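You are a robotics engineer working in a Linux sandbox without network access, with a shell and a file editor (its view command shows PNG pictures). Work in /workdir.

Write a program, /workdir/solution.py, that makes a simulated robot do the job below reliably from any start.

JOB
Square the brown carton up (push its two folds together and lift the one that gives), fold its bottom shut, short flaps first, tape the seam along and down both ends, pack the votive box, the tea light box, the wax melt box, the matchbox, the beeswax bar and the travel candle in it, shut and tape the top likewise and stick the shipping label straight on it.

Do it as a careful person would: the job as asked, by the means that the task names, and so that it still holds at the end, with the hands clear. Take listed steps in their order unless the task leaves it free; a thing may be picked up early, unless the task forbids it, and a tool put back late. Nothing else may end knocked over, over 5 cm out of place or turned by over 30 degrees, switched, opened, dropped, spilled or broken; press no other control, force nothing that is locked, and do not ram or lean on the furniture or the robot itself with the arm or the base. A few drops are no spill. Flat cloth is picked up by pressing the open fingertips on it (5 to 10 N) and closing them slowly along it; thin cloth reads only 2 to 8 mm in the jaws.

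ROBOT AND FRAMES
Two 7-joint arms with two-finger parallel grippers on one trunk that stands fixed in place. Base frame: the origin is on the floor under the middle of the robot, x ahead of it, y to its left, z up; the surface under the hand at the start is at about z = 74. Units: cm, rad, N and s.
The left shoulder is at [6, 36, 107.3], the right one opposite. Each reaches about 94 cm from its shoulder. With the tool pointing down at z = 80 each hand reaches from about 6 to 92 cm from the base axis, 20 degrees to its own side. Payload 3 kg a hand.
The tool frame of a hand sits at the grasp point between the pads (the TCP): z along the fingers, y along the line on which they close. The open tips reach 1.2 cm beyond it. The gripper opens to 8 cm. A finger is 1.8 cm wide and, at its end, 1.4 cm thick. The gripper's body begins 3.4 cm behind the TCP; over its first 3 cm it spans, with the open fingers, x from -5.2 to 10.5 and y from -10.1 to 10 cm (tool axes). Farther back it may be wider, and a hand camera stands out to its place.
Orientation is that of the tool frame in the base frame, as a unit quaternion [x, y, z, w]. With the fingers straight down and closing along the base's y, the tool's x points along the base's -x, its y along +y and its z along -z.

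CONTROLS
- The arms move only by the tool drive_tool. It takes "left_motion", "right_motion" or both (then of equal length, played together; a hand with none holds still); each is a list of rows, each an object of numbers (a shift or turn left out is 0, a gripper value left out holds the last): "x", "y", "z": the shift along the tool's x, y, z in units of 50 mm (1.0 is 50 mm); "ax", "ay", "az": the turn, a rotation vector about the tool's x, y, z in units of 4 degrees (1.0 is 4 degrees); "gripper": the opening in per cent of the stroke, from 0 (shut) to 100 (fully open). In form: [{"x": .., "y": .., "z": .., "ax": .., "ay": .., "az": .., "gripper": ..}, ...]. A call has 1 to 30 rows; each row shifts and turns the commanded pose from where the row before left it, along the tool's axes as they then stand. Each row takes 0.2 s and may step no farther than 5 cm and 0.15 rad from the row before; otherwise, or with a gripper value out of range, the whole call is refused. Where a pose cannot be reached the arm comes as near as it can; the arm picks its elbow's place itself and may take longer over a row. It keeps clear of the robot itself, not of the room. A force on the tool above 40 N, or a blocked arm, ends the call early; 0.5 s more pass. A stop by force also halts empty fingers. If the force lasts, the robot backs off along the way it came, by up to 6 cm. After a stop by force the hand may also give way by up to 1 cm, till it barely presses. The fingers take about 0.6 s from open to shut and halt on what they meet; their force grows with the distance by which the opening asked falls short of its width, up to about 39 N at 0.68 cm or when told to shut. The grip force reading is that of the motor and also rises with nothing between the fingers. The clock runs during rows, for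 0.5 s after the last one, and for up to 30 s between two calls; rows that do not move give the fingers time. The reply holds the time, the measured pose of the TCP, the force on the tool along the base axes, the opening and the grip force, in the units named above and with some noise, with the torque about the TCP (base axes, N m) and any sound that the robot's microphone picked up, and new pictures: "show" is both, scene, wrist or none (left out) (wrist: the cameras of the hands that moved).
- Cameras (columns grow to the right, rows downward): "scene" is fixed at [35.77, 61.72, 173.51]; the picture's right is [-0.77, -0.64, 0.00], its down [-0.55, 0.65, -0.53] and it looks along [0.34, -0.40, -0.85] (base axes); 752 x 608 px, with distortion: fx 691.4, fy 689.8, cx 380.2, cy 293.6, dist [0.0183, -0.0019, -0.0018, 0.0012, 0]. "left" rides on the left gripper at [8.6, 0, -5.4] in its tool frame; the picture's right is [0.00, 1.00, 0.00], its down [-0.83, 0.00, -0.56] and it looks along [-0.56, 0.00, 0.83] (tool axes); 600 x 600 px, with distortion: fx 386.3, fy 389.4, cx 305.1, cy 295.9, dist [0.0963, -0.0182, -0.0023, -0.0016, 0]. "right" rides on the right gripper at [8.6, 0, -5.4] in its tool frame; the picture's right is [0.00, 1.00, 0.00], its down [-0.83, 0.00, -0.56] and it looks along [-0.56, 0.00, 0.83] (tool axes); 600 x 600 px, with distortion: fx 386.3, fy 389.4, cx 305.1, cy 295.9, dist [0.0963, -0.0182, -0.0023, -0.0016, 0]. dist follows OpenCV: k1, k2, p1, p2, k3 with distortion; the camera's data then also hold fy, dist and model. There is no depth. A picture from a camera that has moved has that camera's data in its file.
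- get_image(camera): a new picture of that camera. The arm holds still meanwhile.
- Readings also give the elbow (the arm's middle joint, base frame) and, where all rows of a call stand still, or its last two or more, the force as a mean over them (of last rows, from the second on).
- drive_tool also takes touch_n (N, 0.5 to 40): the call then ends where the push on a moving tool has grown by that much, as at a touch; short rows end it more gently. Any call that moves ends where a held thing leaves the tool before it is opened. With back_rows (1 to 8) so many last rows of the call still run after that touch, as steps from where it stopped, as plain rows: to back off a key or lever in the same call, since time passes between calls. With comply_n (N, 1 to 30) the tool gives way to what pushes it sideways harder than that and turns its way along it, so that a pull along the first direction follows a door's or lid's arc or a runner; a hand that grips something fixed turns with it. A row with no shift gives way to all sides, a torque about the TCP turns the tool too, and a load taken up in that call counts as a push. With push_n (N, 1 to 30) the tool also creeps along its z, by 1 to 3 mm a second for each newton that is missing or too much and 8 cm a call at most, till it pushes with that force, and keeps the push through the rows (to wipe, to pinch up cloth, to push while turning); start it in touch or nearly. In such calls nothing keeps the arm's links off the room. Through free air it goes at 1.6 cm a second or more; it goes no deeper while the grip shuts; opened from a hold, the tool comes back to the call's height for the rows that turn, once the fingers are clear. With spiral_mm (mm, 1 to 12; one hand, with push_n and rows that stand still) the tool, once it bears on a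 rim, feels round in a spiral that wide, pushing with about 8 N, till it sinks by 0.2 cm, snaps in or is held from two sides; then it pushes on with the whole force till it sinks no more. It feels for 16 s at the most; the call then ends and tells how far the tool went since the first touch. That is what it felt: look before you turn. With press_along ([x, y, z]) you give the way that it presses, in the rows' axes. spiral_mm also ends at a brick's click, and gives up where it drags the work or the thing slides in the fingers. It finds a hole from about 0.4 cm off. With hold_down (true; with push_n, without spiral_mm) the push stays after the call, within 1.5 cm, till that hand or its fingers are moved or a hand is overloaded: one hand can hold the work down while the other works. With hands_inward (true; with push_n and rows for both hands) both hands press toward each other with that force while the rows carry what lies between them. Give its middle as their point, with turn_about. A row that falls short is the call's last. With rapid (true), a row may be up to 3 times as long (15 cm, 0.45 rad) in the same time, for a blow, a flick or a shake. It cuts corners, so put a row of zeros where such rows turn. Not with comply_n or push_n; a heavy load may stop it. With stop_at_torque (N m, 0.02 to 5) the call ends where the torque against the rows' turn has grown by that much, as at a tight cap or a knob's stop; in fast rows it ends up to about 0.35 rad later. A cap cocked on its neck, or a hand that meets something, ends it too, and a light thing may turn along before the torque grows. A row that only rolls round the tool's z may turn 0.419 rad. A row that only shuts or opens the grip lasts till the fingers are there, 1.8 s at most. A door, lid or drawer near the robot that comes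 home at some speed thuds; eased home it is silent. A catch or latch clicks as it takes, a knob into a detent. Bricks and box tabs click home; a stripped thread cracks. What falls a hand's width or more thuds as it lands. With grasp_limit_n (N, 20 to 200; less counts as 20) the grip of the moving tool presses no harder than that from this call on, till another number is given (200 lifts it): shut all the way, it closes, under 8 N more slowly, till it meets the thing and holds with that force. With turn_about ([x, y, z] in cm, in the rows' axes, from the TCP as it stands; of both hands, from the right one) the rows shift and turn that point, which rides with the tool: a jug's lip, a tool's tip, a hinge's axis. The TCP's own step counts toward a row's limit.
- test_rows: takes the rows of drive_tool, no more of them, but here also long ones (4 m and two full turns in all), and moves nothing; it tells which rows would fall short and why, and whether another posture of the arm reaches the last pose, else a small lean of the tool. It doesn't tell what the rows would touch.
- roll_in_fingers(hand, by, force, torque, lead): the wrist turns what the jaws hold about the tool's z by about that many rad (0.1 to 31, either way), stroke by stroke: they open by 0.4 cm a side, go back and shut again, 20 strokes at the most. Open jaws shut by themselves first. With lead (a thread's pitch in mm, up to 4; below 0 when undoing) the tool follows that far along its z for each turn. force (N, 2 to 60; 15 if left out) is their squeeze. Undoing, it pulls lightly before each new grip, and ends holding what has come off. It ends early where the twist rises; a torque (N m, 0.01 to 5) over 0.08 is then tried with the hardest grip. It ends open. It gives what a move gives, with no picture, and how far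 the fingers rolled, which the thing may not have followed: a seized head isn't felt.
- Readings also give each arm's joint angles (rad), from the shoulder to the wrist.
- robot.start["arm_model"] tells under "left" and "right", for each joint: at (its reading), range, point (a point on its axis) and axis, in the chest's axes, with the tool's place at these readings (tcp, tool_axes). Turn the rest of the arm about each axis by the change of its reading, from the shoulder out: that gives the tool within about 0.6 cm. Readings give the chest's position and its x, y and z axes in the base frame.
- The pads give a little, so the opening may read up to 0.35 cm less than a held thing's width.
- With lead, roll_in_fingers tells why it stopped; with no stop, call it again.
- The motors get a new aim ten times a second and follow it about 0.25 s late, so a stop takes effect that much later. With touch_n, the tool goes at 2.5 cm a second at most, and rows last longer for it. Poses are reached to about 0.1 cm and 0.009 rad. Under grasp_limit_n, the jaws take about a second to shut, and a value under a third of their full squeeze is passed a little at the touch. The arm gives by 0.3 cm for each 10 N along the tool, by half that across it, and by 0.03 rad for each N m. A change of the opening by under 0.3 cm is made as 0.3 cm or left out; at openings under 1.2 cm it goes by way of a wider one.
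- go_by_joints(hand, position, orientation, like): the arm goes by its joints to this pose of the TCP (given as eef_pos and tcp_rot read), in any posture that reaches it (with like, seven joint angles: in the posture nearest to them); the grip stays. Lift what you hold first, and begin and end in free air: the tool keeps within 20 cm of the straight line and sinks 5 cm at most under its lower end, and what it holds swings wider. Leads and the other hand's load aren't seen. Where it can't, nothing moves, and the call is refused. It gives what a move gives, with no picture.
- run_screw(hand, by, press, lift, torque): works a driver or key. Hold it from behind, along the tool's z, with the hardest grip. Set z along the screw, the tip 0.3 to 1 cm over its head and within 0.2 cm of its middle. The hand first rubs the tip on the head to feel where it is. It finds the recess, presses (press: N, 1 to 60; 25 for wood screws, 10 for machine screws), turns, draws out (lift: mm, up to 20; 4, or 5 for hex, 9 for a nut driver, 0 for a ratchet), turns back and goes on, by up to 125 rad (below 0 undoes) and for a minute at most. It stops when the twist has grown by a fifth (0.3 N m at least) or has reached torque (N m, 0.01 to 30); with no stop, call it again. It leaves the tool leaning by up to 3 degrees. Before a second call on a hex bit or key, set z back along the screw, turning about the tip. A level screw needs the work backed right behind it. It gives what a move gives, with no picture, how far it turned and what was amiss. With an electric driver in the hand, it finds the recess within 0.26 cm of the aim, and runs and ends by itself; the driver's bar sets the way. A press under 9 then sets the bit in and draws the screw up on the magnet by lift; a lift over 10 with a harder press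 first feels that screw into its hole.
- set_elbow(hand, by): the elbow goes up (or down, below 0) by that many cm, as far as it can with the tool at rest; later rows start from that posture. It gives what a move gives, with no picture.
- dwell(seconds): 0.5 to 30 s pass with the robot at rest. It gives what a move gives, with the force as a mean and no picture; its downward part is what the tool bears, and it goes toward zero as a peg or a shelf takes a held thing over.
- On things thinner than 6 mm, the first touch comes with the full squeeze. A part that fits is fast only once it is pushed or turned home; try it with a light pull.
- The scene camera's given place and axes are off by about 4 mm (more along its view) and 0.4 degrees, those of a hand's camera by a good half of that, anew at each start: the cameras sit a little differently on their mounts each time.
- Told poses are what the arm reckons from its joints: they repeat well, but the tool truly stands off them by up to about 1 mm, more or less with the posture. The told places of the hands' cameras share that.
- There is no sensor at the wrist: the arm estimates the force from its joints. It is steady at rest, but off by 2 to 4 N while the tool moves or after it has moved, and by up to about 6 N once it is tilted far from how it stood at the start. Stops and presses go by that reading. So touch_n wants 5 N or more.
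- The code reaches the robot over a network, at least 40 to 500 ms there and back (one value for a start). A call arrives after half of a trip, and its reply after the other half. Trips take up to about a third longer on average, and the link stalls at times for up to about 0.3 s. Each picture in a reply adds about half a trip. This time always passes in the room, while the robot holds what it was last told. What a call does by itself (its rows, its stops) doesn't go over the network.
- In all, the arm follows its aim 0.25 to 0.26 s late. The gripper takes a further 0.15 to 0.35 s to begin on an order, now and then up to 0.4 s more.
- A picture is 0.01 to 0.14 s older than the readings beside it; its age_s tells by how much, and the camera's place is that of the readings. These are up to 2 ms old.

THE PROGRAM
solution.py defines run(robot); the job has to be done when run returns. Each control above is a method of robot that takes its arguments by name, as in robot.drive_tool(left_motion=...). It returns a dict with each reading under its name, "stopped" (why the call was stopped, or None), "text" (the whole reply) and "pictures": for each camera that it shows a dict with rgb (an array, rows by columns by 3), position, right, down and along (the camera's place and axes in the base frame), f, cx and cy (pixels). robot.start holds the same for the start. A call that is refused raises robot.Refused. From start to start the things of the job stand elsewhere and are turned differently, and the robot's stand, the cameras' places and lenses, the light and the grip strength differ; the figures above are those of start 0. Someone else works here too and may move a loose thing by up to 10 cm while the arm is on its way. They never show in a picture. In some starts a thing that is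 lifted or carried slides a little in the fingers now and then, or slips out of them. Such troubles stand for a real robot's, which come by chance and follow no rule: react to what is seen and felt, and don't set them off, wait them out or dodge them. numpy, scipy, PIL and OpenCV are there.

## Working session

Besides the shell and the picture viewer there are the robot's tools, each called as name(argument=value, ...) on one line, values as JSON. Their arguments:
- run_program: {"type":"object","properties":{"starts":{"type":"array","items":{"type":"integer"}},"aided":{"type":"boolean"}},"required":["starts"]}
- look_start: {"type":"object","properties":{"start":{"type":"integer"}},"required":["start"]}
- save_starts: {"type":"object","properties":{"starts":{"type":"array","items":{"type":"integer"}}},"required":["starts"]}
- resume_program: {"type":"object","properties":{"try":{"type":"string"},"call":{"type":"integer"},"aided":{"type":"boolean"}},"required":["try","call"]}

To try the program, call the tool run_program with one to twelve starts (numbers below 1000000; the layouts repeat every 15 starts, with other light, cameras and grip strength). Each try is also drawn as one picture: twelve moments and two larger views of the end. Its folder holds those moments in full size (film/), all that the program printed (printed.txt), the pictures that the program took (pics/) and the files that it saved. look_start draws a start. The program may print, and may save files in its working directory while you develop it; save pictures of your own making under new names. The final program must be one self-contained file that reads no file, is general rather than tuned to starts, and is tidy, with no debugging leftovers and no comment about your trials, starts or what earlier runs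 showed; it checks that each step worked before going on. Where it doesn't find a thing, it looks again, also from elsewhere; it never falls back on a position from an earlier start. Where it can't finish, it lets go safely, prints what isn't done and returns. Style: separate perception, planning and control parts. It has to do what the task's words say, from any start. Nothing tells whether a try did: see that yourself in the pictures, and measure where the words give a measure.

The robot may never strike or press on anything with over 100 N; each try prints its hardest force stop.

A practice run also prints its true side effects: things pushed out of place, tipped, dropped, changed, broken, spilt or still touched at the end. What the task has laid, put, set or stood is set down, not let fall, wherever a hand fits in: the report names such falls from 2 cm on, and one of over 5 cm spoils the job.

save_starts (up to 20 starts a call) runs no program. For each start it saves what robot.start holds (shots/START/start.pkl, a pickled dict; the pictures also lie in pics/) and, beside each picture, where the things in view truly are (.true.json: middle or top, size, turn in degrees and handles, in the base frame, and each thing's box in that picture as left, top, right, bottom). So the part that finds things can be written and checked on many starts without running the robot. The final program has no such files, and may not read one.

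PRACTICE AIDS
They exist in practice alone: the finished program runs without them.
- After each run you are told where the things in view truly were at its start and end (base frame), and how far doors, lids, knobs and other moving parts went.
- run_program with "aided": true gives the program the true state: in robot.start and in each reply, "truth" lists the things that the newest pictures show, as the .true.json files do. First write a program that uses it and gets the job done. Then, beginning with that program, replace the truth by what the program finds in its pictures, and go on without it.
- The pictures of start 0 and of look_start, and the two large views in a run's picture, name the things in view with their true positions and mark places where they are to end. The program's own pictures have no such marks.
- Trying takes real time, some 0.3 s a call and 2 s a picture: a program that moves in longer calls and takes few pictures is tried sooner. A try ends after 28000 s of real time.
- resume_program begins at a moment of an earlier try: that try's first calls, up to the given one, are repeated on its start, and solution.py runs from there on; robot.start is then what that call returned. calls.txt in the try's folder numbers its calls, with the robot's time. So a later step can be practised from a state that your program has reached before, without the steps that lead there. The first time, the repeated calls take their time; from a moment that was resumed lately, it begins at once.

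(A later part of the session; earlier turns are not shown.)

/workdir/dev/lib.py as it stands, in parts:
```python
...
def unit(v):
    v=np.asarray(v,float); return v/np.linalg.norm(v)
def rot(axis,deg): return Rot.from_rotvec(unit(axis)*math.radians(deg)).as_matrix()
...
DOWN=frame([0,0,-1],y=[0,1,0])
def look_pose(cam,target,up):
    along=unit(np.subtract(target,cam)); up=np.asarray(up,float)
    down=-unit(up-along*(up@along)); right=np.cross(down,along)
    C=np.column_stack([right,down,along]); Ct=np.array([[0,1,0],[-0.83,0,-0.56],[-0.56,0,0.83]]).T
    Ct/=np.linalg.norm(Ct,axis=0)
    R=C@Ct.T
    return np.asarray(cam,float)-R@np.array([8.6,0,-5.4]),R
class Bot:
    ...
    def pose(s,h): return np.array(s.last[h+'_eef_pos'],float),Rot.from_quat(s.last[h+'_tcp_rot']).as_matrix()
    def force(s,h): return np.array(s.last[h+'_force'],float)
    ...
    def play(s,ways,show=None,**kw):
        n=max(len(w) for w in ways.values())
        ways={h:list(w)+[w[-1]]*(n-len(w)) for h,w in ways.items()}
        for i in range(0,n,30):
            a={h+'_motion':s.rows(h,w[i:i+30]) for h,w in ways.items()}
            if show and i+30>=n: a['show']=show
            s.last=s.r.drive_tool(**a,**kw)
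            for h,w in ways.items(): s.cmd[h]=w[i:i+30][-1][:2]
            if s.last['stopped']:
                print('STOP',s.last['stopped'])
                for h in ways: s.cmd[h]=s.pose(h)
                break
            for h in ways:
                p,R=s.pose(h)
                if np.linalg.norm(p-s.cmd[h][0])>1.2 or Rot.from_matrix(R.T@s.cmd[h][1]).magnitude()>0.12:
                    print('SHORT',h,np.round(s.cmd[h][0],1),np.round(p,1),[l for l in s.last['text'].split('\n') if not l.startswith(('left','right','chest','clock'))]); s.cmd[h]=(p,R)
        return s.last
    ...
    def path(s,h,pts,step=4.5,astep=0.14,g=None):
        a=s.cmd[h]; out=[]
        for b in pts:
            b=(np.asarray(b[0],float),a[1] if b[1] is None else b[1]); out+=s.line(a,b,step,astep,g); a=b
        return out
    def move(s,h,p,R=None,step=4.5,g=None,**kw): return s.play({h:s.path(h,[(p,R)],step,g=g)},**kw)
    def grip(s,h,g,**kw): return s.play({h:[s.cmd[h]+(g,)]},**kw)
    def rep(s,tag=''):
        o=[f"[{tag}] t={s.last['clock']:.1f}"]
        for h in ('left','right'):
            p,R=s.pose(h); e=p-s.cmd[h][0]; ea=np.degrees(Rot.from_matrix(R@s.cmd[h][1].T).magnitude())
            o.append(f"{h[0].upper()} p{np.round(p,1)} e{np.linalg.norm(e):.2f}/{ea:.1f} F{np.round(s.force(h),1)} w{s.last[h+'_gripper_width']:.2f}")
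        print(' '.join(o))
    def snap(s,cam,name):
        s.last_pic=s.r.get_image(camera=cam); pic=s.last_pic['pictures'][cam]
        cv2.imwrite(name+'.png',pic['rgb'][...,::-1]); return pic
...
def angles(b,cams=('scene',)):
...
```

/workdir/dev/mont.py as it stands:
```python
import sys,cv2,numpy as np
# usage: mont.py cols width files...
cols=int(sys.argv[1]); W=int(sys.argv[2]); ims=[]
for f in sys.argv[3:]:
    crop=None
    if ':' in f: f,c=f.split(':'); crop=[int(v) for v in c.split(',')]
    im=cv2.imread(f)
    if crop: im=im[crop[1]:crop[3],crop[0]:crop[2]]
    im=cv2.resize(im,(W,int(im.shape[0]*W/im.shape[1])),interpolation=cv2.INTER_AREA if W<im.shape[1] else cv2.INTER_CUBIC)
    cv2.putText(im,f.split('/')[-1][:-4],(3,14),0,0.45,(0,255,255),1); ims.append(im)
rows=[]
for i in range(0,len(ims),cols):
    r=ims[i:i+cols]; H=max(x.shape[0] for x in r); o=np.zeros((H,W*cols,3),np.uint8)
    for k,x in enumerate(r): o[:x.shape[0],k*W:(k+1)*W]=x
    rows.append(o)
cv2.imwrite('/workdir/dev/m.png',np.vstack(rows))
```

run_program(starts=[1], aided=true)

```text
start 1: the program ran to its end; ended at 32 s after 21 calls; force stops 0; side effects: pc carton left is still touched; picture: runs/004_start1/film.png
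truly, at the start (base frame, cm): brown carton middle [73.0, 18.0, 74.2], turned -90.0 degrees; votive box middle [73.2, 57.1, 76.1], turned 25.0 degrees; brown carton inside top [68.5, 18.0, 82.3], turned -90.0 degrees; tea light box middle [73.5, 46.4, 75.7], turned -29.0 degrees; wax melt box middle [85.4, 47.4, 75.4], turned -173.0 degrees; matchbox middle [67.3, 34.0, 74.9], turned -155.0 degrees; beeswax bar middle [86.1, 36.8, 75.1], turned -153.0 degrees; travel candle middle [65.2, 56.2, 75.8], turned 12.0 degrees; shipping label middle [77.5, -34.0, 81.5], turned -90.0 degrees; red tape gun middle [73.9, -19.1, 76.9], turned 10.0 degrees; brown carton right bottom flap middle [64.3, -1.0, 74.5], turned to -0.0 degrees (shut 90.0, open 0.0); brown carton right wall middle [73.0, -1.0, 74.5], turned to 2.0 degrees (shut 90.0, open 0.0); brown carton back bottom flap middle [63.9, 2.0, 75.1], turned to 0.0 degrees (shut 90.0, open 0.0); brown carton back wall middle [73.0, 2.0, 75.1], turned to 178.0 degrees (shut 90.0, open 0.0); brown carton right top flap middle [81.7, -1.0, 74.5], turned to -0.0 degrees (shut 90.0, open 0.0); brown carton back top flap middle [82.1, 2.0, 75.1], turned to 0.0 degrees (shut 90.0, open 0.0)
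truly, at the end (base frame, cm): brown carton middle [73.3, 19.3, 74.2], turned -91.0 degrees; votive box middle [73.2, 57.1, 76.1], turned 25.0 degrees; brown carton inside top [68.8, 19.3, 82.3], turned -91.0 degrees; tea light box middle [73.5, 46.4, 75.7], turned -28.0 degrees; wax melt box middle [85.4, 47.4, 75.4], turned -173.0 degrees; matchbox middle [67.3, 34.0, 74.9], turned -155.0 degrees; beeswax bar middle [86.1, 36.8, 75.1], turned -153.0 degrees; travel candle middle [65.2, 56.2, 75.8], turned 12.0 degrees; shipping label middle [77.5, -34.0, 81.5], turned -90.0 degrees; brown carton left wall middle [73.3, 22.3, 74.8], turned to 2.0 degrees (shut 90.0, open 0.0); brown carton left bottom flap middle [64.5, 22.4, 74.8], turned to 0.0 degrees (shut 90.0, open 0.0); brown carton left top flap middle [82.0, 22.2, 74.8], turned to 0.0 degrees (shut 90.0, open 0.0); brown carton front bottom flap middle [64.1, 19.3, 74.2], turned to 0.0 degrees (shut 90.0, open 0.0); brown carton front top flap middle [82.4, 19.2, 74.2], turned to 0.0 degrees (shut 90.0, open 0.0); red tape gun middle [73.9, -19.1, 76.9], turned 10.0 degrees; brown carton right wall middle [73.1, 0.2, 74.5], turned to 2.0 degrees (shut 90.0, open 0.0)
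truly, parts that move: brown carton right bottom flap turns from 90 (shut) to 0 (open) degrees: -0 at the start, -0 to -0 on the way, -0 at the end; brown carton right wall turns from 90 (shut) to 0 (open) degrees: 2 at the start, 2 to 2 on the way, 2 at the end; brown carton back bottom flap turns from 90 (shut) to 0 (open) degrees: 0 at the start, 0 to 0 on the way, 0 at the end; brown carton back wall turns from 90 (shut) to 0 (open) degrees: 178 at the start, 178 to 178 on the way, 178 at the end; brown carton right top flap turns from 90 (shut) to 0 (open) degrees: -0 at the start, -0 to -0 on the way, -0 at the end; brown carton back top flap turns from 90 (shut) to 0 (open) degrees: 0 at the start, 0 to 0 on the way, 0 at the end; brown carton left wall turns from 90 (shut) to 0 (open) degrees: 2 at the start, 2 to 2 on the way, 2 at the end; brown carton left bottom flap turns from 90 (shut) to 0 (open) degrees: 0 at the start, 0 to 0 on the way, 0 at the end
[up] t=3.1 L p[72.9 30.4 95. ] e0.08/0.3 F[0.  0.7 0.5] w0.00 R p[ 70.5 -10.6  95.1] e0.08/0.2 F[-1.1  0.7  1.1] w0.00
[pre] t=4.9 L p[73.  30.9 78. ] e0.05/0.1 F[-2.   1.8  0.8] w0.00 R p[ 70.4 -10.6  77.9] e0.13/0.2 F[-0.2 -0.9  0.3] w0.00
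[down] t=7.9 L p[73.  30.9 75.8] e0.06/0.1 F[1.1 1.2 4. ] w0.00 R p[ 70.4 -10.6  75.5] e0.08/0.2 F[0.2 0.2 1.7] w0.00
    C[73.0, 18.0, 74.2] y-90 t0 baw=178 lbof=0 ltf=0 lw=2 rbof=-0 rw=2
STOP stopped in row 6 (right hand): the force on the tool changed by as much as was asked; the commanded pose now lies on the row's line, as far along as the tool got
[touch] t=10.5 L p[73.  30.9 75.8] e0.09/0.1 F[1.8 1.2 3.4] w0.00 R p[70.4 -8.7 75.5] e0.00/0.0 F[-1.4  0.6  2. ] w0.00
    C[73.2, 19.3, 74.2] y-91 t0 baw=178 lbof=0 ltf=0 lw=2 rbof=-0 rw=2
[6] t=12.9 L p[73.  30.9 75.8] e0.09/0.1 F[1.8 0.7 3.5] w0.00 R p[70.4 -8.7 77.2] e0.10/0.4 F[-1.3  0.4  1.5] w0.00
    C[73.2, 19.3, 74.2] y-91 t0 baw=178 lbof=0 ltf=0 lw=2 rbof=-0 rw=2
[15] t=15.3 L p[73.  30.9 75.8] e0.10/0.1 F[1.7 0.6 3.5] w0.00 R p[70.4 -8.2 79.6] e0.10/0.4 F[-1.9 -1.1  2.2] w0.00
    C[73.2, 19.3, 74.2] y-91 t0 baw=178 lbof=0 ltf=0 lw=2 rbof=-0 rw=2
[30] t=17.7 L p[73.  30.9 75.8] e0.09/0.1 F[1.7 0.6 3.8] w0.00 R p[70.4 -6.6 83.5] e0.08/0.4 F[ 0.8 -0.5  2.3] w0.00
    C[73.2, 19.3, 74.2] y-91 t0 babof=0 baw=178 lbof=0 ltf=0 lw=2 rbof=-0 rw=2
[45] t=20.2 L p[73.  30.9 75.8] e0.09/0.1 F[1.7 0.5 3.7] w0.00 R p[70.4 -4.1 86.8] e0.14/0.4 F[-0.1 -0.1  1.5] w0.00
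    C[73.2, 19.3, 74.2] y-91 t0 baw=178 fbof=0 lbof=0 ltf=0 lw=2 rbof=-0 rw=2
[60] t=22.7 L p[73.  30.9 75.8] e0.09/0.1 F[1.4 0.7 4. ] w0.00 R p[70.4 -0.8 89.4] e0.18/0.4 F[-0.1 -1.4  0.9] w0.00
    C[73.2, 19.3, 74.2] y-91 t0 baw=178 fbof=0 ftf=0 lbof=0 ltf=0 lw=2 rw=2
[rel] t=24.6 L p[73.  30.9 75.8] e0.08/0.1 F[0.7 2.2 1.9] w0.00 R p[70.4 -8.8 93.4] e0.12/0.3 F[-1.   0.1  2.1] w0.00
    C[73.3, 19.3, 74.2] y-91 t0 fbof=0 ftf=0 lbof=0 ltf=0 lw=2 rw=2
    C[73.3, 19.3, 74.2] y-91 t0 fbof=0 ftf=0 lbof=0 ltf=0 lw=2 rw=2
```

```bash
cd /workdir; python3 - <<'E'
s=open('/workdir/dev/lib.py').read()
s=s.replace("print('STOP',s.last['stopped'])","print('STOP',s.last['stopped'][:110])")
s=s.replace("""o.append(f"{h[0].upper()} p{np.round(p,1)} e{np.linalg.norm(e):.2f}/{ea:.1f} F{np.round(s.force(h),1)} w{s.last[h+'_gripper_width']:.2f}")""",
"""F=s.force(h); o.append(f"{h[0].upper()} {p[0]:.1f},{p[1]:.1f},{p[2]:.1f} e{np.linalg.norm(e):.1f}/{ea:.0f} F{F[0]:.0f},{F[1]:.0f},{F[2]:.0f} w{s.last[h+'_gripper_width']:.1f}")""")
s+='''
Z=np.array([0,0,1.]);X=np.array([1.,0,0]);Y=np.array([0,1.,0])
def extra(b): return [l for l in b.last['text'].split('\\n') if not l.startswith(('left_','right_','chest','clock'))]
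'''
open('/workdir/dev/lib.py','w').write(s)
E
cat > solution.py <<'E'
import sys,os
sys.path.insert(0,'/workdir/dev')
from lib import *
def run(robot):
    b=Bot(robot)
    RL=rot(Z,-90)@DOWN; RR=rot(Z,90)@DOWN
    b.play({'left':b.path('left',[([73,30.4,95],RL),([73,30.4,78],RL)],g=0),'right':b.path('right',[([68,-10.4,95],RR),([68,-10.4,78],RR)],g=0)})
    b.play({'left':b.path('left',[([73,30.4,75.3],RL)],step=1),'right':b.path('right',[([68,-10.4,75.3],RR)],step=1)}); b.rep('down')
    b.move('right',[68,-9.4,75.3],step=0.5); b.rep('near')
    b.play({'right':[b.cmd['right']]*5},push_n=8,press_along=[-1,0,0]); b.rep('push'); print(extra(b)); b.cmd['right']=b.pose('right'); angles(b)
    p0=b.cmd['right'][0].copy()
    def arc(a): 
        a=math.radians(a); return p0+[0,16*(math.cos(0.035)-math.cos(a)),16*(math.sin(a)-0.035)]
    a0=2
    for a1 in (6,15,30,45,60):
        b.play({'right':[(arc(a),RR) for a in np.linspace(a0,a1,6)[1:]]}); b.rep(a1); angles(b); a0=a1
    b.move('right',arc(60)+[0,-8,4]); b.rep('rel'); angles(b)
E
```

```text
(no output)
```

run_program(starts=[1], aided=true)

```text
start 1: the program ran to its end; ended at 23 s after 17 calls; force stops 0; side effects: none; picture: runs/005_start1/film.png
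truly, at the start (base frame, cm): brown carton middle [73.0, 18.0, 74.2], turned -90.0 degrees; votive box middle [73.2, 57.1, 76.1], turned 25.0 degrees; brown carton inside top [68.5, 18.0, 82.3], turned -90.0 degrees; tea light box middle [73.5, 46.4, 75.7], turned -29.0 degrees; wax melt box middle [85.4, 47.4, 75.4], turned -173.0 degrees; matchbox middle [67.3, 34.0, 74.9], turned -155.0 degrees; beeswax bar middle [86.1, 36.8, 75.1], turned -153.0 degrees; travel candle middle [65.2, 56.2, 75.8], turned 12.0 degrees; shipping label middle [77.5, -34.0, 81.5], turned -90.0 degrees; red tape gun middle [73.9, -19.1, 76.9], turned 10.0 degrees; brown carton right bottom flap middle [64.3, -1.0, 74.5], turned to -0.0 degrees (shut 90.0, open 0.0); brown carton right wall middle [73.0, -1.0, 74.5], turned to 2.0 degrees (shut 90.0, open 0.0); brown carton back bottom flap middle [63.9, 2.0, 75.1], turned to 0.0 degrees (shut 90.0, open 0.0); brown carton back wall middle [73.0, 2.0, 75.1], turned to 178.0 degrees (shut 90.0, open 0.0); brown carton right top flap middle [81.7, -1.0, 74.5], turned to -0.0 degrees (shut 90.0, open 0.0); brown carton back top flap middle [82.1, 2.0, 75.1], turned to 0.0 degrees (shut 90.0, open 0.0)
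truly, at the end (base frame, cm): brown carton middle [73.5, 18.0, 74.2], turned -91.0 degrees; votive box middle [73.2, 57.1, 76.1], turned 25.0 degrees; brown carton inside top [69.0, 18.1, 82.3], turned -91.0 degrees; tea light box middle [73.5, 46.4, 75.7], turned -29.0 degrees; wax melt box middle [85.4, 47.4, 75.4], turned -173.0 degrees; matchbox middle [65.7, 39.7, 74.9], turned -162.0 degrees; beeswax bar middle [86.1, 36.8, 75.1], turned -153.0 degrees; travel candle middle [65.2, 56.2, 75.8], turned 12.0 degrees; shipping label middle [77.5, -34.0, 81.5], turned -90.0 degrees; brown carton left wall middle [73.5, 21.2, 76.4], turned to 12.9 degrees (shut 90.0, open 0.0); brown carton left bottom flap middle [64.8, 21.4, 76.4], turned to -0.0 degrees (shut 90.0, open 0.0); brown carton left top flap middle [82.3, 21.1, 76.4], turned to -0.0 degrees (shut 90.0, open 0.0); brown carton front bottom flap middle [64.3, 18.1, 74.2], turned to 0.0 degrees (shut 90.0, open 0.0); brown carton front top flap middle [82.6, 17.9, 74.2], turned to 0.0 degrees (shut 90.0, open 0.0); brown carton back bottom flap middle [64.1, 2.5, 78.1], turned to 0.0 degrees (shut 90.0, open 0.0); brown carton right bottom flap middle [64.5, -0.7, 76.0], turned to -0.1 degrees (shut 90.0, open 0.0)
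truly, parts that move: brown carton right bottom flap turns from 90 (shut) to 0 (open) degrees: -0 at the start, -0.1 to -0 on the way, -0.1 at the end; brown carton right wall turns from 90 (shut) to 0 (open) degrees: 2 at the start, 2 to 60.2 on the way, 60.2 at the end; brown carton back bottom flap turns from 90 (shut) to 0 (open) degrees: 0 at the start, 0 to 0 on the way, 0 at the end; brown carton back wall turns from 90 (shut) to 0 (open) degrees: 178 at the start, 119.8 to 178 on the way, 119.8 at the end; brown carton right top flap turns from 90 (shut) to 0 (open) degrees: -0 at the start, -0 to -0 on the way, -0 at the end; brown carton back top flap turns from 90 (shut) to 0 (open) degrees: 0 at the start, 0 to 0 on the way, 0 at the end; brown carton left wall turns from 90 (shut) to 0 (open) degrees: 2 at the start, 2 to 60.3 on the way, 12.9 at the end; brown carton left top flap turns from 90 (shut) to 0 (open) degrees: 0 at the start, 0 to 0 on the way, -0 at the end
[down] t=5.5 L 73.0,30.4,75.4 e0.1/0 F1,-0,1 w0.0 R 68.0,-10.4,75.4 e0.1/0 F1,-1,2 w0.0
[near] t=6.8 L 73.0,30.4,75.3 e0.1/0 F1,0,0 w0.0 R 68.0,-9.4,75.3 e0.0/0 F0,-2,2 w0.0
[push] t=8.7 L 73.0,30.7,75.4 e0.3/0 F2,3,-0 w0.0 R 68.0,-9.1,75.3 e0.3/0 F0,-7,2 w0.0
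["right joints allow a turn about the tool's z of: [3.665, -2.967]"]
    C[73.2, 18.7, 74.2] y-91 t0 babof=0 lbof=0 ltf=0 lw=2 rbof=-0 rw=2
[6] t=11.0 L 73.0,30.7,75.3 e0.3/0 F3,4,-0 w0.0 R 68.0,-9.0,76.4 e0.0/0 F-2,-6,0 w0.0
    C[73.2, 18.8, 74.5] y-91 t2 babof=0 lbof=0 ltf=0 lw=2 rbof=-0 rw=2
[15] t=13.4 L 73.0,30.8,75.3 e0.4/0 F2,6,1 w0.0 R 68.0,-8.7,78.9 e0.2/0 F-2,-8,3 w0.0
    C[73.4, 18.9, 75.2] y-91 t5 babof=0 lbof=0 ltf=0 lw=2 rbof=-0 rw=2
[30] t=15.7 L 73.1,31.3,75.3 e0.9/1 F4,15,-0 w0.0 R 68.1,-7.6,82.8 e0.6/1 F-4,-19,5 w0.0
    C[73.4, 18.9, 74.4] y-91 t1 babof=0 baw=153 lbof=0 ltf=0 lw=27 rbof=-0 rw=27
[45] t=18.1 L 73.0,30.8,75.3 e0.4/0 F2,9,1 w0.0 R 68.1,-4.4,86.3 e0.3/0 F-0,-8,5 w0.0
    C[73.4, 18.7, 74.2] y-91 t0 babof=0 baw=134 lbof=0 ltf=0 lw=46 rbof=-0 rw=46
[60] t=20.6 L 73.3,31.2,76.0 e1.1/2 F-1,15,7 w0.0 R 68.1,-1.4,88.7 e0.4/0 F-2,-14,3 w0.0
    C[73.5, 18.4, 74.2] y-91 t0 babof=0 baw=120 lbof=0 ltf=0 lw=60 rbof=-0 rw=60
[rel] t=22.6 L 73.0,30.3,75.3 e0.1/0 F0,-0,2 w0.0 R 68.0,-8.9,92.6 e0.2/0 F0,-1,1 w0.0
    C[73.5, 18.0, 74.2] y-91 t0 babof=0 fbof=0 ftf=0 lbof=-0 ltf=-0 lw=13 rbof=-0
```

```bash
cd /workdir; cat > solution.py <<'E'
import sys,os
sys.path.insert(0,'/workdir/dev')
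from lib import *
ROLLER=np.array([14.2,-5.1,0]); GRIP=np.array([-4.2,-1.7,0])
def gunR(travel,th):
    t=unit(travel); th=math.radians(th)
    u=-math.cos(th)*t-math.sin(th)*Z; v=-math.sin(th)*t+math.cos(th)*Z
    return np.column_stack([u,v,np.cross(u,v)])
def tool(roller,G): return np.asarray(roller,float)+G@(GRIP-ROLLER),G@DOWN
def run(robot):
    b=Bot(robot)
    G0=rot(Z,10); g=np.array([73.9,-19.1,76.9])+G0@GRIP
    p,R=look_pose([68,38,96],[72,2,84],[0,0,-1])
    b.play({'left':b.path('left',[(p,R)]),'right':b.path('right',[(g+[0,0,12],G0@DOWN),(g+[0,0,3],None)],g=6)})
    b.move('right',g,step=1); b.grip('right',0); b.rep('grip')
    b.move('right',g+[0,0,20],step=2); b.rep('lift'); print(b.last['right_torque'],b.last['right_finger_force'])
    def gun(): 
        t=[t for t in robot.get_image(camera='scene')['truth'] if 'gun' in t['name'] or 'tape' in t['name']]; print(t)
    G=gunR(-X,70)
    b.move('right',*tool([80,2,84],G)); b.rep('upright'); print(b.last['right_torque'],b.last['right_joint angles']); b.snap('left','a0'); b.snap('scene','s0')
    b.move('right',*tool([80,2,77.5],G)); b.rep('pre')
    b.move('right',*tool([80,2,75],G),step=0.5,touch_n=6); b.rep('touch'); b.snap('left','a1')
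    z=b.cmd['right'][0][2]-(G@(GRIP-ROLLER))[2]; print(z)
    for i,x in enumerate([76,70,65]):
        b.move('right',*tool([x,2,z],G),step=1); b.rep(x); print(b.last['right_torque'],extra(b)[1:]); b.snap('left',f'a{2+i}')
    b.snap('scene','s1')
    b.move('right',*tool([65,2,z+3],G),step=1); b.rep('up'); b.snap('left','a5'); print(extra(b)[1:])
    b.move('right',*tool([65,2,z+3],gunR(-X,120)),step=1); b.rep('tilt'); b.snap('left','a6'); print(extra(b)[1:])
    b.move('right',*tool([62,2,z+6],gunR(-X,120)),step=1); b.rep('away'); b.snap('left','a7'); print(extra(b)[1:]); b.snap('scene','s2')
    print(b.last_pic['truth'] if not isinstance(b.last_pic['truth'],dict) else [t for t in b.last_pic['truth']['things'] if 'tape' in t['name']])
E
sed -i "s/print(b.last_pic\['truth'\] if.*/T=b.last_pic['truth']; print([t for t in (T['things'] if isinstance(T,dict) else T) if 'tape' in t['name']])/" solution.py
```

```text
(no output)
```

run_program(starts=[1], aided=true)

```text
start 1: the program ran to its end; ended at 36 s after 24 calls; force stops 0; side effects: pc gun is still touched; picture: runs/006_start1/film.png
truly, at the start (base frame, cm): brown carton middle [73.0, 18.0, 74.2], turned -90.0 degrees; votive box middle [73.2, 57.1, 76.1], turned 25.0 degrees; brown carton inside top [68.5, 18.0, 82.3], turned -90.0 degrees; tea light box middle [73.5, 46.4, 75.7], turned -29.0 degrees; wax melt box middle [85.4, 47.4, 75.4], turned -173.0 degrees; matchbox middle [67.3, 34.0, 74.9], turned -155.0 degrees; beeswax bar middle [86.1, 36.8, 75.1], turned -153.0 degrees; travel candle middle [65.2, 56.2, 75.8], turned 12.0 degrees; shipping label middle [77.5, -34.0, 81.5], turned -90.0 degrees; red tape gun middle [73.9, -19.1, 76.9], turned 10.0 degrees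; brown carton right bottom flap middle [64.3, -1.0, 74.5], turned to -0.0 degrees (shut 90.0, open 0.0); brown carton right wall middle [73.0, -1.0, 74.5], turned to 2.0 degrees (shut 90.0, open 0.0); brown carton back bottom flap middle [63.9, 2.0, 75.1], turned to 0.0 degrees (shut 90.0, open 0.0); brown carton back wall middle [73.0, 2.0, 75.1], turned to 178.0 degrees (shut 90.0, open 0.0); brown carton right top flap middle [81.7, -1.0, 74.5], turned to -0.0 degrees (shut 90.0, open 0.0); brown carton back top flap middle [82.1, 2.0, 75.1], turned to 0.0 degrees (shut 90.0, open 0.0)
truly, at the end (base frame, cm): brown carton inside top [68.5, 18.0, 82.4], turned -90.0 degrees; tea light box middle [73.5, 46.4, 75.7], turned -29.0 degrees; wax melt box middle [85.4, 47.4, 75.4], turned -173.0 degrees; beeswax bar middle [86.1, 36.8, 75.1], turned -153.0 degrees; shipping label middle [77.5, -34.0, 81.5], turned -90.0 degrees; red tape gun middle [73.6, 2.9, 91.9], turned 179.0 degrees; brown carton back wall middle [73.0, 2.0, 75.1], turned to 178.0 degrees (shut 90.0, open 0.0); brown carton right wall middle [73.0, -1.0, 74.5], turned to 2.0 degrees (shut 90.0, open 0.0); brown carton back top flap middle [82.1, 2.0, 75.1], turned to 0.4 degrees (shut 90.0, open 0.0); brown carton left wall middle [73.0, 21.0, 74.8], turned to 2.0 degrees (shut 90.0, open 0.0); brown carton back bottom flap middle [63.9, 2.0, 75.1], turned to 0.4 degrees (shut 90.0, open 0.0); brown carton left bottom flap middle [64.3, 21.0, 74.8], turned to 0.0 degrees (shut 90.0, open 0.0); brown carton right bottom flap middle [64.3, -1.0, 74.5], turned to -0.0 degrees (shut 90.0, open 0.0); brown carton front bottom flap middle [63.9, 18.0, 74.2], turned to -0.0 degrees (shut 90.0, open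 0.0); brown carton left top flap middle [81.7, 21.0, 74.8], turned to 0.0 degrees (shut 90.0, open 0.0); brown carton front top flap middle [82.1, 18.0, 74.2], turned to -0.0 degrees (shut 90.0, open 0.0)
truly, parts that move: brown carton right bottom flap turns from 90 (shut) to 0 (open) degrees: -0 at the start, -0 to -0 on the way, -0 at the end; brown carton right wall turns from 90 (shut) to 0 (open) degrees: 2 at the start, 2 to 2 on the way, 2 at the end; brown carton back bottom flap turns from 90 (shut) to 0 (open) degrees: 0 at the start, 0 to 0.4 on the way, 0.4 at the end; brown carton back wall turns from 90 (shut) to 0 (open) degrees: 178 at the start, 178 to 178 on the way, 178 at the end; brown carton right top flap turns from 90 (shut) to 0 (open) degrees: -0 at the start, -0 to -0 on the way, 0 at the end; brown carton back top flap turns from 90 (shut) to 0 (open) degrees: 0 at the start, 0 to 0.4 on the way, 0.4 at the end; brown carton left wall turns from 90 (shut) to 0 (open) degrees: 2 at the start, 2 to 2 on the way, 2 at the end; brown carton left bottom flap turns from 90 (shut) to 0 (open) degrees: 0 at the start, 0 to 0 on the way, 0 at the end
[grip] t=6.4 L 69.0,28.0,97.1 e0.1/0 F1,1,-0 w8.0 R 70.2,-21.6,77.8 e0.9/2 F-5,-1,17 w2.2
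[lift] t=9.3 L 69.1,28.0,97.0 e0.1/0 F1,-1,1 w8.0 R 70.0,-21.5,96.9 e0.0/1 F-1,0,-3 w2.2
[-0.15, 0.11, -0.14] 29.1
[upright] t=13.2 L 69.1,27.9,97.0 e0.0/0 F0,1,-1 w8.0 R 77.0,1.9,102.3 e0.2/0 F-0,-3,-6 w2.2
[0.26, 0.0, -0.29] [0.115, 0.876, 0.23, 1.29, 1.576, 1.253, 0.618]
[pre] t=15.5 L 69.1,27.9,97.0 e0.1/0 F2,0,0 w8.0 R 76.9,2.0,96.0 e0.1/0 F-1,-3,-5 w2.2
STOP stopped in row 5 (right hand): the force on the tool changed by as much as was asked; the commanded pose now l
[touch] t=17.4 L 69.1,27.9,97.0 e0.0/0 F1,1,1 w8.0 R 77.0,1.9,94.6 e0.0/0 F0,-2,-5 w2.2
76.17678729023201
[76] t=19.9 L 69.1,27.9,97.0 e0.0/0 F1,0,2 w8.0 R 72.9,2.0,94.6 e0.0/0 F1,-2,-4 w2.2
[0.75, -0.06, -0.12] []
[70] t=22.6 L 69.1,27.9,97.0 e0.0/0 F0,0,1 w8.0 R 66.9,2.0,94.6 e0.0/0 F1,-3,-2 w2.2
[0.71, 0.12, -0.09] []
[65] t=25.0 L 69.1,27.9,97.0 e0.0/0 F-0,1,1 w8.0 R 61.9,2.1,94.6 e0.1/0 F0,-3,-2 w2.2
[0.58, 0.12, -0.1] []
[up] t=27.5 L 69.1,27.9,97.0 e0.0/0 F-0,1,1 w8.0 R 61.9,2.1,97.6 e0.1/0 F0,-3,-7 w2.2
[]
[tilt] t=32.2 L 69.1,27.9,97.0 e0.1/0 F1,2,1 w8.0 R 77.0,2.1,93.4 e0.1/0 F-1,-3,-6 w2.2
[]
[away] t=34.6 L 69.1,27.9,97.0 e0.0/0 F1,1,0 w8.0 R 74.1,2.0,96.4 e0.1/0 F-0,-3,-6 w2.2
[]
[{'name': 'red tape gun', 'centre': [73.6, 2.9, 91.9], 'size': [30.7, 12.5, 5.8], 'yaw': 179.0, 'tilt': 90, 'foot_top_z': [75.5, 108.4], 'handles': [[76.8, 2.8, 100.9]]}]
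```

```bash
cd /workdir/runs/006_start1; python3 ../../dev/mont.py 4 390 a0.png:100,50,500,450 a1.png:100,50,500,450 a2.png:100,50,500,450 a4.png:100,50,500,450 a5.png:100,50,500,450 a6.png:100,50,500,450 a7.png:100,50,500,450 s2.png:200,0,650,450
```

```text
(no output)
```

View /workdir/dev/m.png

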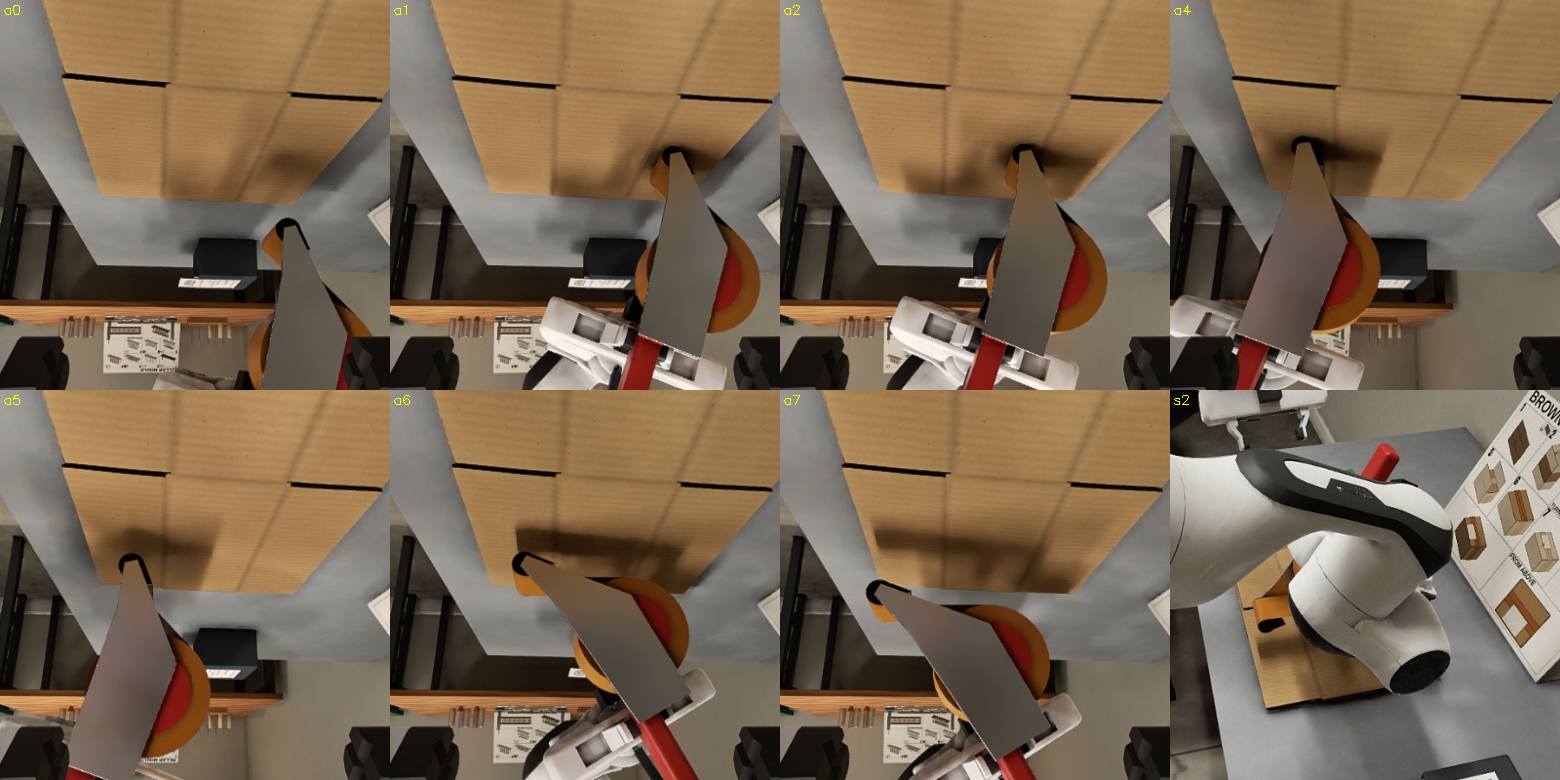

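```bash
cd /workdir; head -12 runs/006_start1/calls.txt | tr '\n' ';'; cat >> dev/lib.py <<'E'
ROLLER=np.array([14.2,-5.1,0]); GRIP=np.array([-4.2,-1.7,0])
def gunR(travel,th):
    t=unit(travel); th=math.radians(th)
    u=-math.cos(th)*t-math.sin(th)*Z; v=-math.sin(th)*t+math.cos(th)*Z
    return np.column_stack([u,v,np.cross(u,v)])
def tool(roller,G): return np.asarray(roller,float)+G@(GRIP-ROLLER),G@DOWN
def things(r):
    T=r.get('truth',[]); return {t['name']:t for t in (T['things'] if isinstance(T,dict) else T)}
E
cat > solution.py <<'E'
import sys,os
sys.path.insert(0,'/workdir/dev')
from lib import *
def run(robot):
    b=Bot(robot); G=gunR(-X,75)
    b.move('right',*tool([81,2,78],G)); b.rep('pre')
    for z in (76.4,76,75.6,75.2):
        b.move('right',*tool([81,2,z],G),step=0.5); b.rep(z)
    b.snap('left','a1')
    for i,x in enumerate([76,70,65]):
        b.move('right',*tool([x,2,z],G),step=1); b.rep(x); print(b.last['right_torque'],extra(b)[1:]); b.snap('left',f'a{2+i}')
    b.snap('scene','s1')
    b.move('right',*tool([65,2,z+4],G),step=1); b.rep('up'); b.snap('left','a5'); print(extra(b)[1:])
    b.move('right',*tool([65,2,z+4],gunR(-X,125)),step=1); b.rep('tilt'); b.snap('left','a6'); print(extra(b)[1:])
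    b.move('right',*tool([62,2,z+8],gunR(-X,125)),step=1); b.rep('away'); b.snap('left','a7'); print(extra(b)[1:]); b.snap('scene','s2')
    print([t for n,t in things(b.last_pic).items() if 'tape' in n])
E
```

```text
1 3.1 s drive_tool;2 4.6 s drive_tool;3 6.4 s drive_tool;4 9.3 s drive_tool;5 13.2 s drive_tool;6 13.5 s get_image;7 14.1 s get_image;8 15.5 s drive_tool;9 17.4 s drive_tool;10 17.8 s get_image;11 19.9 s drive_tool;12 20.3 s get_image;
```

resume_program(try="006_start1", call=6, aided=true)

```text
start 1: the program ran to its end; ended at 39 s after 20 calls; force stops 0; side effects: pc gun is still touched; picture: runs/007_start1/film.png
truly, at the start (base frame, cm): brown carton middle [73.0, 18.0, 74.2], turned -90.0 degrees; votive box middle [73.2, 57.1, 76.1], turned 25.0 degrees; brown carton inside top [68.5, 18.0, 82.3], turned -90.0 degrees; tea light box middle [73.5, 46.4, 75.7], turned -29.0 degrees; wax melt box middle [85.4, 47.4, 75.4], turned -173.0 degrees; matchbox middle [67.3, 34.0, 74.9], turned -155.0 degrees; beeswax bar middle [86.1, 36.8, 75.1], turned -153.0 degrees; travel candle middle [65.2, 56.2, 75.8], turned 12.0 degrees; shipping label middle [77.5, -34.0, 81.5], turned -90.0 degrees; red tape gun middle [73.9, -19.1, 76.9], turned 10.0 degrees; brown carton right bottom flap middle [64.3, -1.0, 74.5], turned to -0.0 degrees (shut 90.0, open 0.0); brown carton right wall middle [73.0, -1.0, 74.5], turned to 2.0 degrees (shut 90.0, open 0.0); brown carton back bottom flap middle [63.9, 2.0, 75.1], turned to 0.0 degrees (shut 90.0, open 0.0); brown carton back wall middle [73.0, 2.0, 75.1], turned to 178.0 degrees (shut 90.0, open 0.0); brown carton right top flap middle [81.7, -1.0, 74.5], turned to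 -0.0 degrees (shut 90.0, open 0.0); brown carton back top flap middle [82.1, 2.0, 75.1], turned to 0.0 degrees (shut 90.0, open 0.0)
truly, at the end (base frame, cm): votive box middle [73.2, 57.1, 76.1], turned 25.0 degrees; brown carton inside top [68.5, 18.0, 82.3], turned -90.0 degrees; tea light box middle [73.5, 46.4, 75.7], turned -29.0 degrees; wax melt box middle [85.4, 47.4, 75.4], turned -173.0 degrees; beeswax bar middle [86.1, 36.8, 75.1], turned -153.0 degrees; travel candle middle [65.2, 56.2, 75.8], turned 12.0 degrees; shipping label middle [77.5, -34.0, 81.5], turned -90.0 degrees; red tape gun middle [74.4, 3.0, 92.0], turned 177.0 degrees; brown carton back wall middle [73.0, 2.0, 75.1], turned to 178.0 degrees (shut 90.0, open 0.0); brown carton right wall middle [73.0, -1.0, 74.5], turned to 2.0 degrees (shut 90.0, open 0.0); brown carton back top flap middle [82.1, 2.0, 75.1], turned to 0.4 degrees (shut 90.0, open 0.0); brown carton left wall middle [73.0, 21.0, 74.8], turned to 2.0 degrees (shut 90.0, open 0.0); brown carton left bottom flap middle [64.3, 21.0, 74.8], turned to 0.0 degrees (shut 90.0, open 0.0); brown carton back bottom flap middle [63.9, 2.0, 75.1], turned to 0.3 degrees (shut 90.0, open 0.0); brown carton right bottom flap middle [64.3, -1.0, 74.5], turned to 0.0 degrees (shut 90.0, open 0.0); brown carton front bottom flap middle [63.9, 18.0, 74.2], turned to 0.0 degrees (shut 90.0, open 0.0)
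truly, parts that move: brown carton right bottom flap turns from 90 (shut) to 0 (open) degrees: -0 at the start, -0 to 0.1 on the way, 0 at the end; brown carton right wall turns from 90 (shut) to 0 (open) degrees: 2 at the start, 2 to 2 on the way, 2 at the end; brown carton back bottom flap turns from 90 (shut) to 0 (open) degrees: 0 at the start, 0 to 0.3 on the way, 0.3 at the end; brown carton back wall turns from 90 (shut) to 0 (open) degrees: 178 at the start, 178 to 178 on the way, 178 at the end; brown carton right top flap turns from 90 (shut) to 0 (open) degrees: -0 at the start, -0 to -0 on the way, 0 at the end; brown carton back top flap turns from 90 (shut) to 0 (open) degrees: 0 at the start, 0 to 0.4 on the way, 0.4 at the end; brown carton left wall turns from 90 (shut) to 0 (open) degrees: 2 at the start, 2 to 2 on the way, 2 at the end; brown carton left bottom flap turns from 90 (shut) to 0 (open) degrees: 0 at the start, 0 to 0 on the way, 0 at the end
[pre] t=15.1 L 69.1,27.9,97.0 e0.0/0 F1,-0,0 w8.0 R 79.5,2.1,96.7 e0.1/0 F-0,-3,-7 w2.2
[76.4] t=16.8 L 69.1,27.9,97.0 e0.0/0 F1,-0,0 w8.0 R 79.5,2.0,95.1 e0.1/0 F0,-3,-6 w2.2
[76] t=17.8 L 69.1,27.9,97.0 e0.0/0 F1,-0,0 w8.0 R 79.6,2.0,94.8 e0.2/0 F0,-3,-2 w2.2
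[75.6] t=19.1 L 69.1,27.9,97.0 e0.0/0 F1,-0,0 w8.0 R 79.6,2.0,94.8 e0.5/0 F-1,-4,6 w2.2
[75.2] t=20.1 L 69.0,27.9,97.0 e0.1/0 F1,-0,0 w8.0 R 79.6,2.0,94.8 e0.9/1 F-1,-5,12 w2.2
[76] t=22.6 L 69.1,27.9,97.0 e0.1/0 F1,0,1 w8.0 R 74.7,2.1,94.7 e0.9/2 F2,-4,10 w2.2
[0.9, -0.46, -0.09] []
[70] t=25.2 L 69.1,27.9,97.0 e0.1/0 F0,0,1 w8.0 R 68.7,2.1,94.7 e0.9/2 F1,-3,13 w2.2
[0.77, -0.58, -0.22] []
[65] t=27.7 L 69.1,27.9,97.0 e0.1/0 F0,2,1 w8.0 R 63.7,2.1,94.6 e0.8/2 F2,-4,13 w2.2
[0.74, -0.91, 0.13] []
[up] t=30.6 L 69.1,27.9,97.0 e0.0/0 F0,2,1 w8.0 R 63.5,2.1,97.8 e0.1/0 F1,-2,-7 w2.2
[]
[tilt] t=35.1 L 69.1,27.9,97.0 e0.0/0 F-1,0,0 w8.0 R 78.3,2.0,92.4 e0.1/0 F-2,-2,-6 w2.2
[]
[away] t=37.8 L 69.1,27.9,97.0 e0.0/0 F1,2,1 w8.0 R 75.3,2.0,96.3 e0.1/0 F-0,-3,-6 w2.2
[]
[{'name': 'red tape gun', 'centre': [74.4, 3.0, 92.0], 'size': [30.7, 12.5, 5.8], 'yaw': 177.0, 'tilt': 91, 'foot_top_z': [75.8, 108.2], 'handles': [[78.4, 2.7, 100.7]]}]
```

```bash
cd /workdir/runs/007_start1; python3 ../../dev/mont.py 4 390 a1.png:150,100,450,400 a4.png:150,100,450,400 a5.png:150,100,450,400 a7.png:150,100,450,400
```

```text
(no output)
```

View /workdir/dev/m.png

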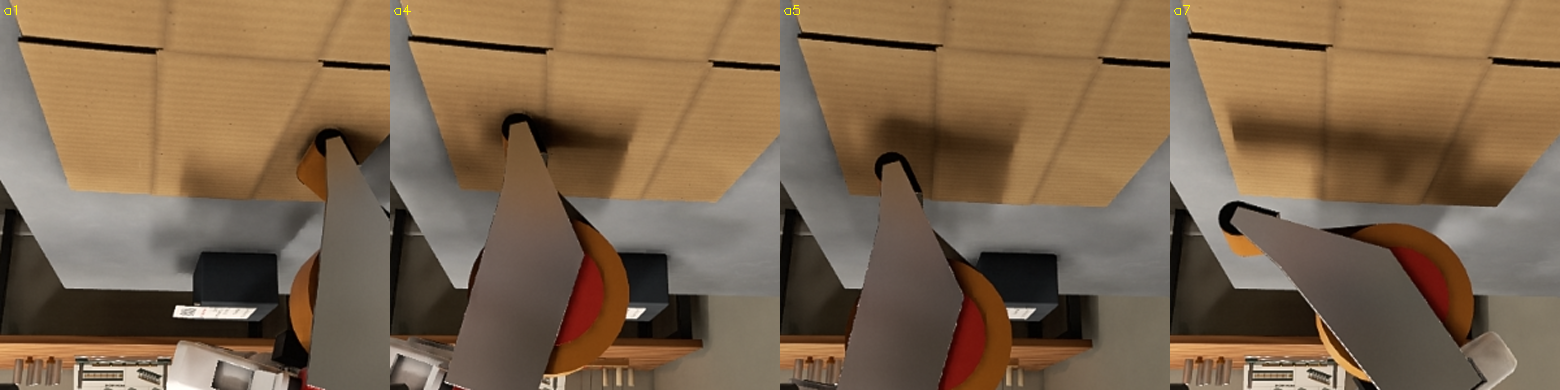

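```bash
cd /workdir
cat > solution.py <<'E'
import sys,os
sys.path.insert(0,'/workdir/dev')
from lib import *
def run(robot):
    b=Bot(robot)
    RL=rot(Z,-90)@DOWN; RR=rot(Z,90)@DOWN
    b.play({'left':b.path('left',[([73,30.4,95],RL),([73,30.4,78],RL)],g=7),'right':b.path('right',[([69.5,-10.4,95],RR),([69.5,-10.4,78],RR)],g=0)})
    b.play({'left':b.path('left',[([73,30.4,75.3],RL)],step=1),'right':b.path('right',[([69.5,-10.4,75.3],RR),([69.5,-9.4,75.3],RR)],step=1)})
    b.play({'right':[b.cmd['right']]*6},push_n=15,press_along=[-1,0,0]); b.rep('push'); b.cmd['right']=b.pose('right')
    yl=b.pose('left')[0][1]-0.9; hy=yl-22; print(yl)
    def R(a):
        drop=3.5*np.clip((a-62)/23,0,1); a=math.radians(a)
        return np.array([69.5+3.5*drop/3.5*0,hy-16*math.cos(a)-0.8,74.75+16*math.sin(a)-drop]),RR
    def L(a): return np.array([73,max(30.4,yl+5.2-5.8/math.tan(math.radians(a))),75.3]),RL
    a0=2
    for a1 in (10,25,45,62,75,90):
        A=np.linspace(a0,a1,7)[1:]
        b.play({'right':[R(a) for a in A],'left':[L(a) for a in A]}); b.last=robot.dwell(seconds=0.5); b.rep(a1); angles(b); a0=a1
    b.move('left',[73,36,100]); b.rep('leftgone'); angles(b)
    for a1 in (105,120,135):
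        A=np.linspace(a0,a1,7)[1:]
        b.play({'right':[R(a) for a in A]}); b.last=robot.dwell(seconds=0.5); b.rep(a1); angles(b); a0=a1
    for a1 in (120,105,90,75):
        A=np.linspace(a0,a1,4)[1:]
        b.play({'right':[(R(a)[0]+[0,-0.5,0.7],RR) for a in A]}); b.last=robot.dwell(seconds=0.5); b.rep(a1); angles(b); a0=a1
    b.move('right',b.cmd['right'][0]+[0,-3,10]); b.rep('rel'); angles(b)
    robot.dwell(seconds=20); angles(b)
E
```

```text
(no output)
```

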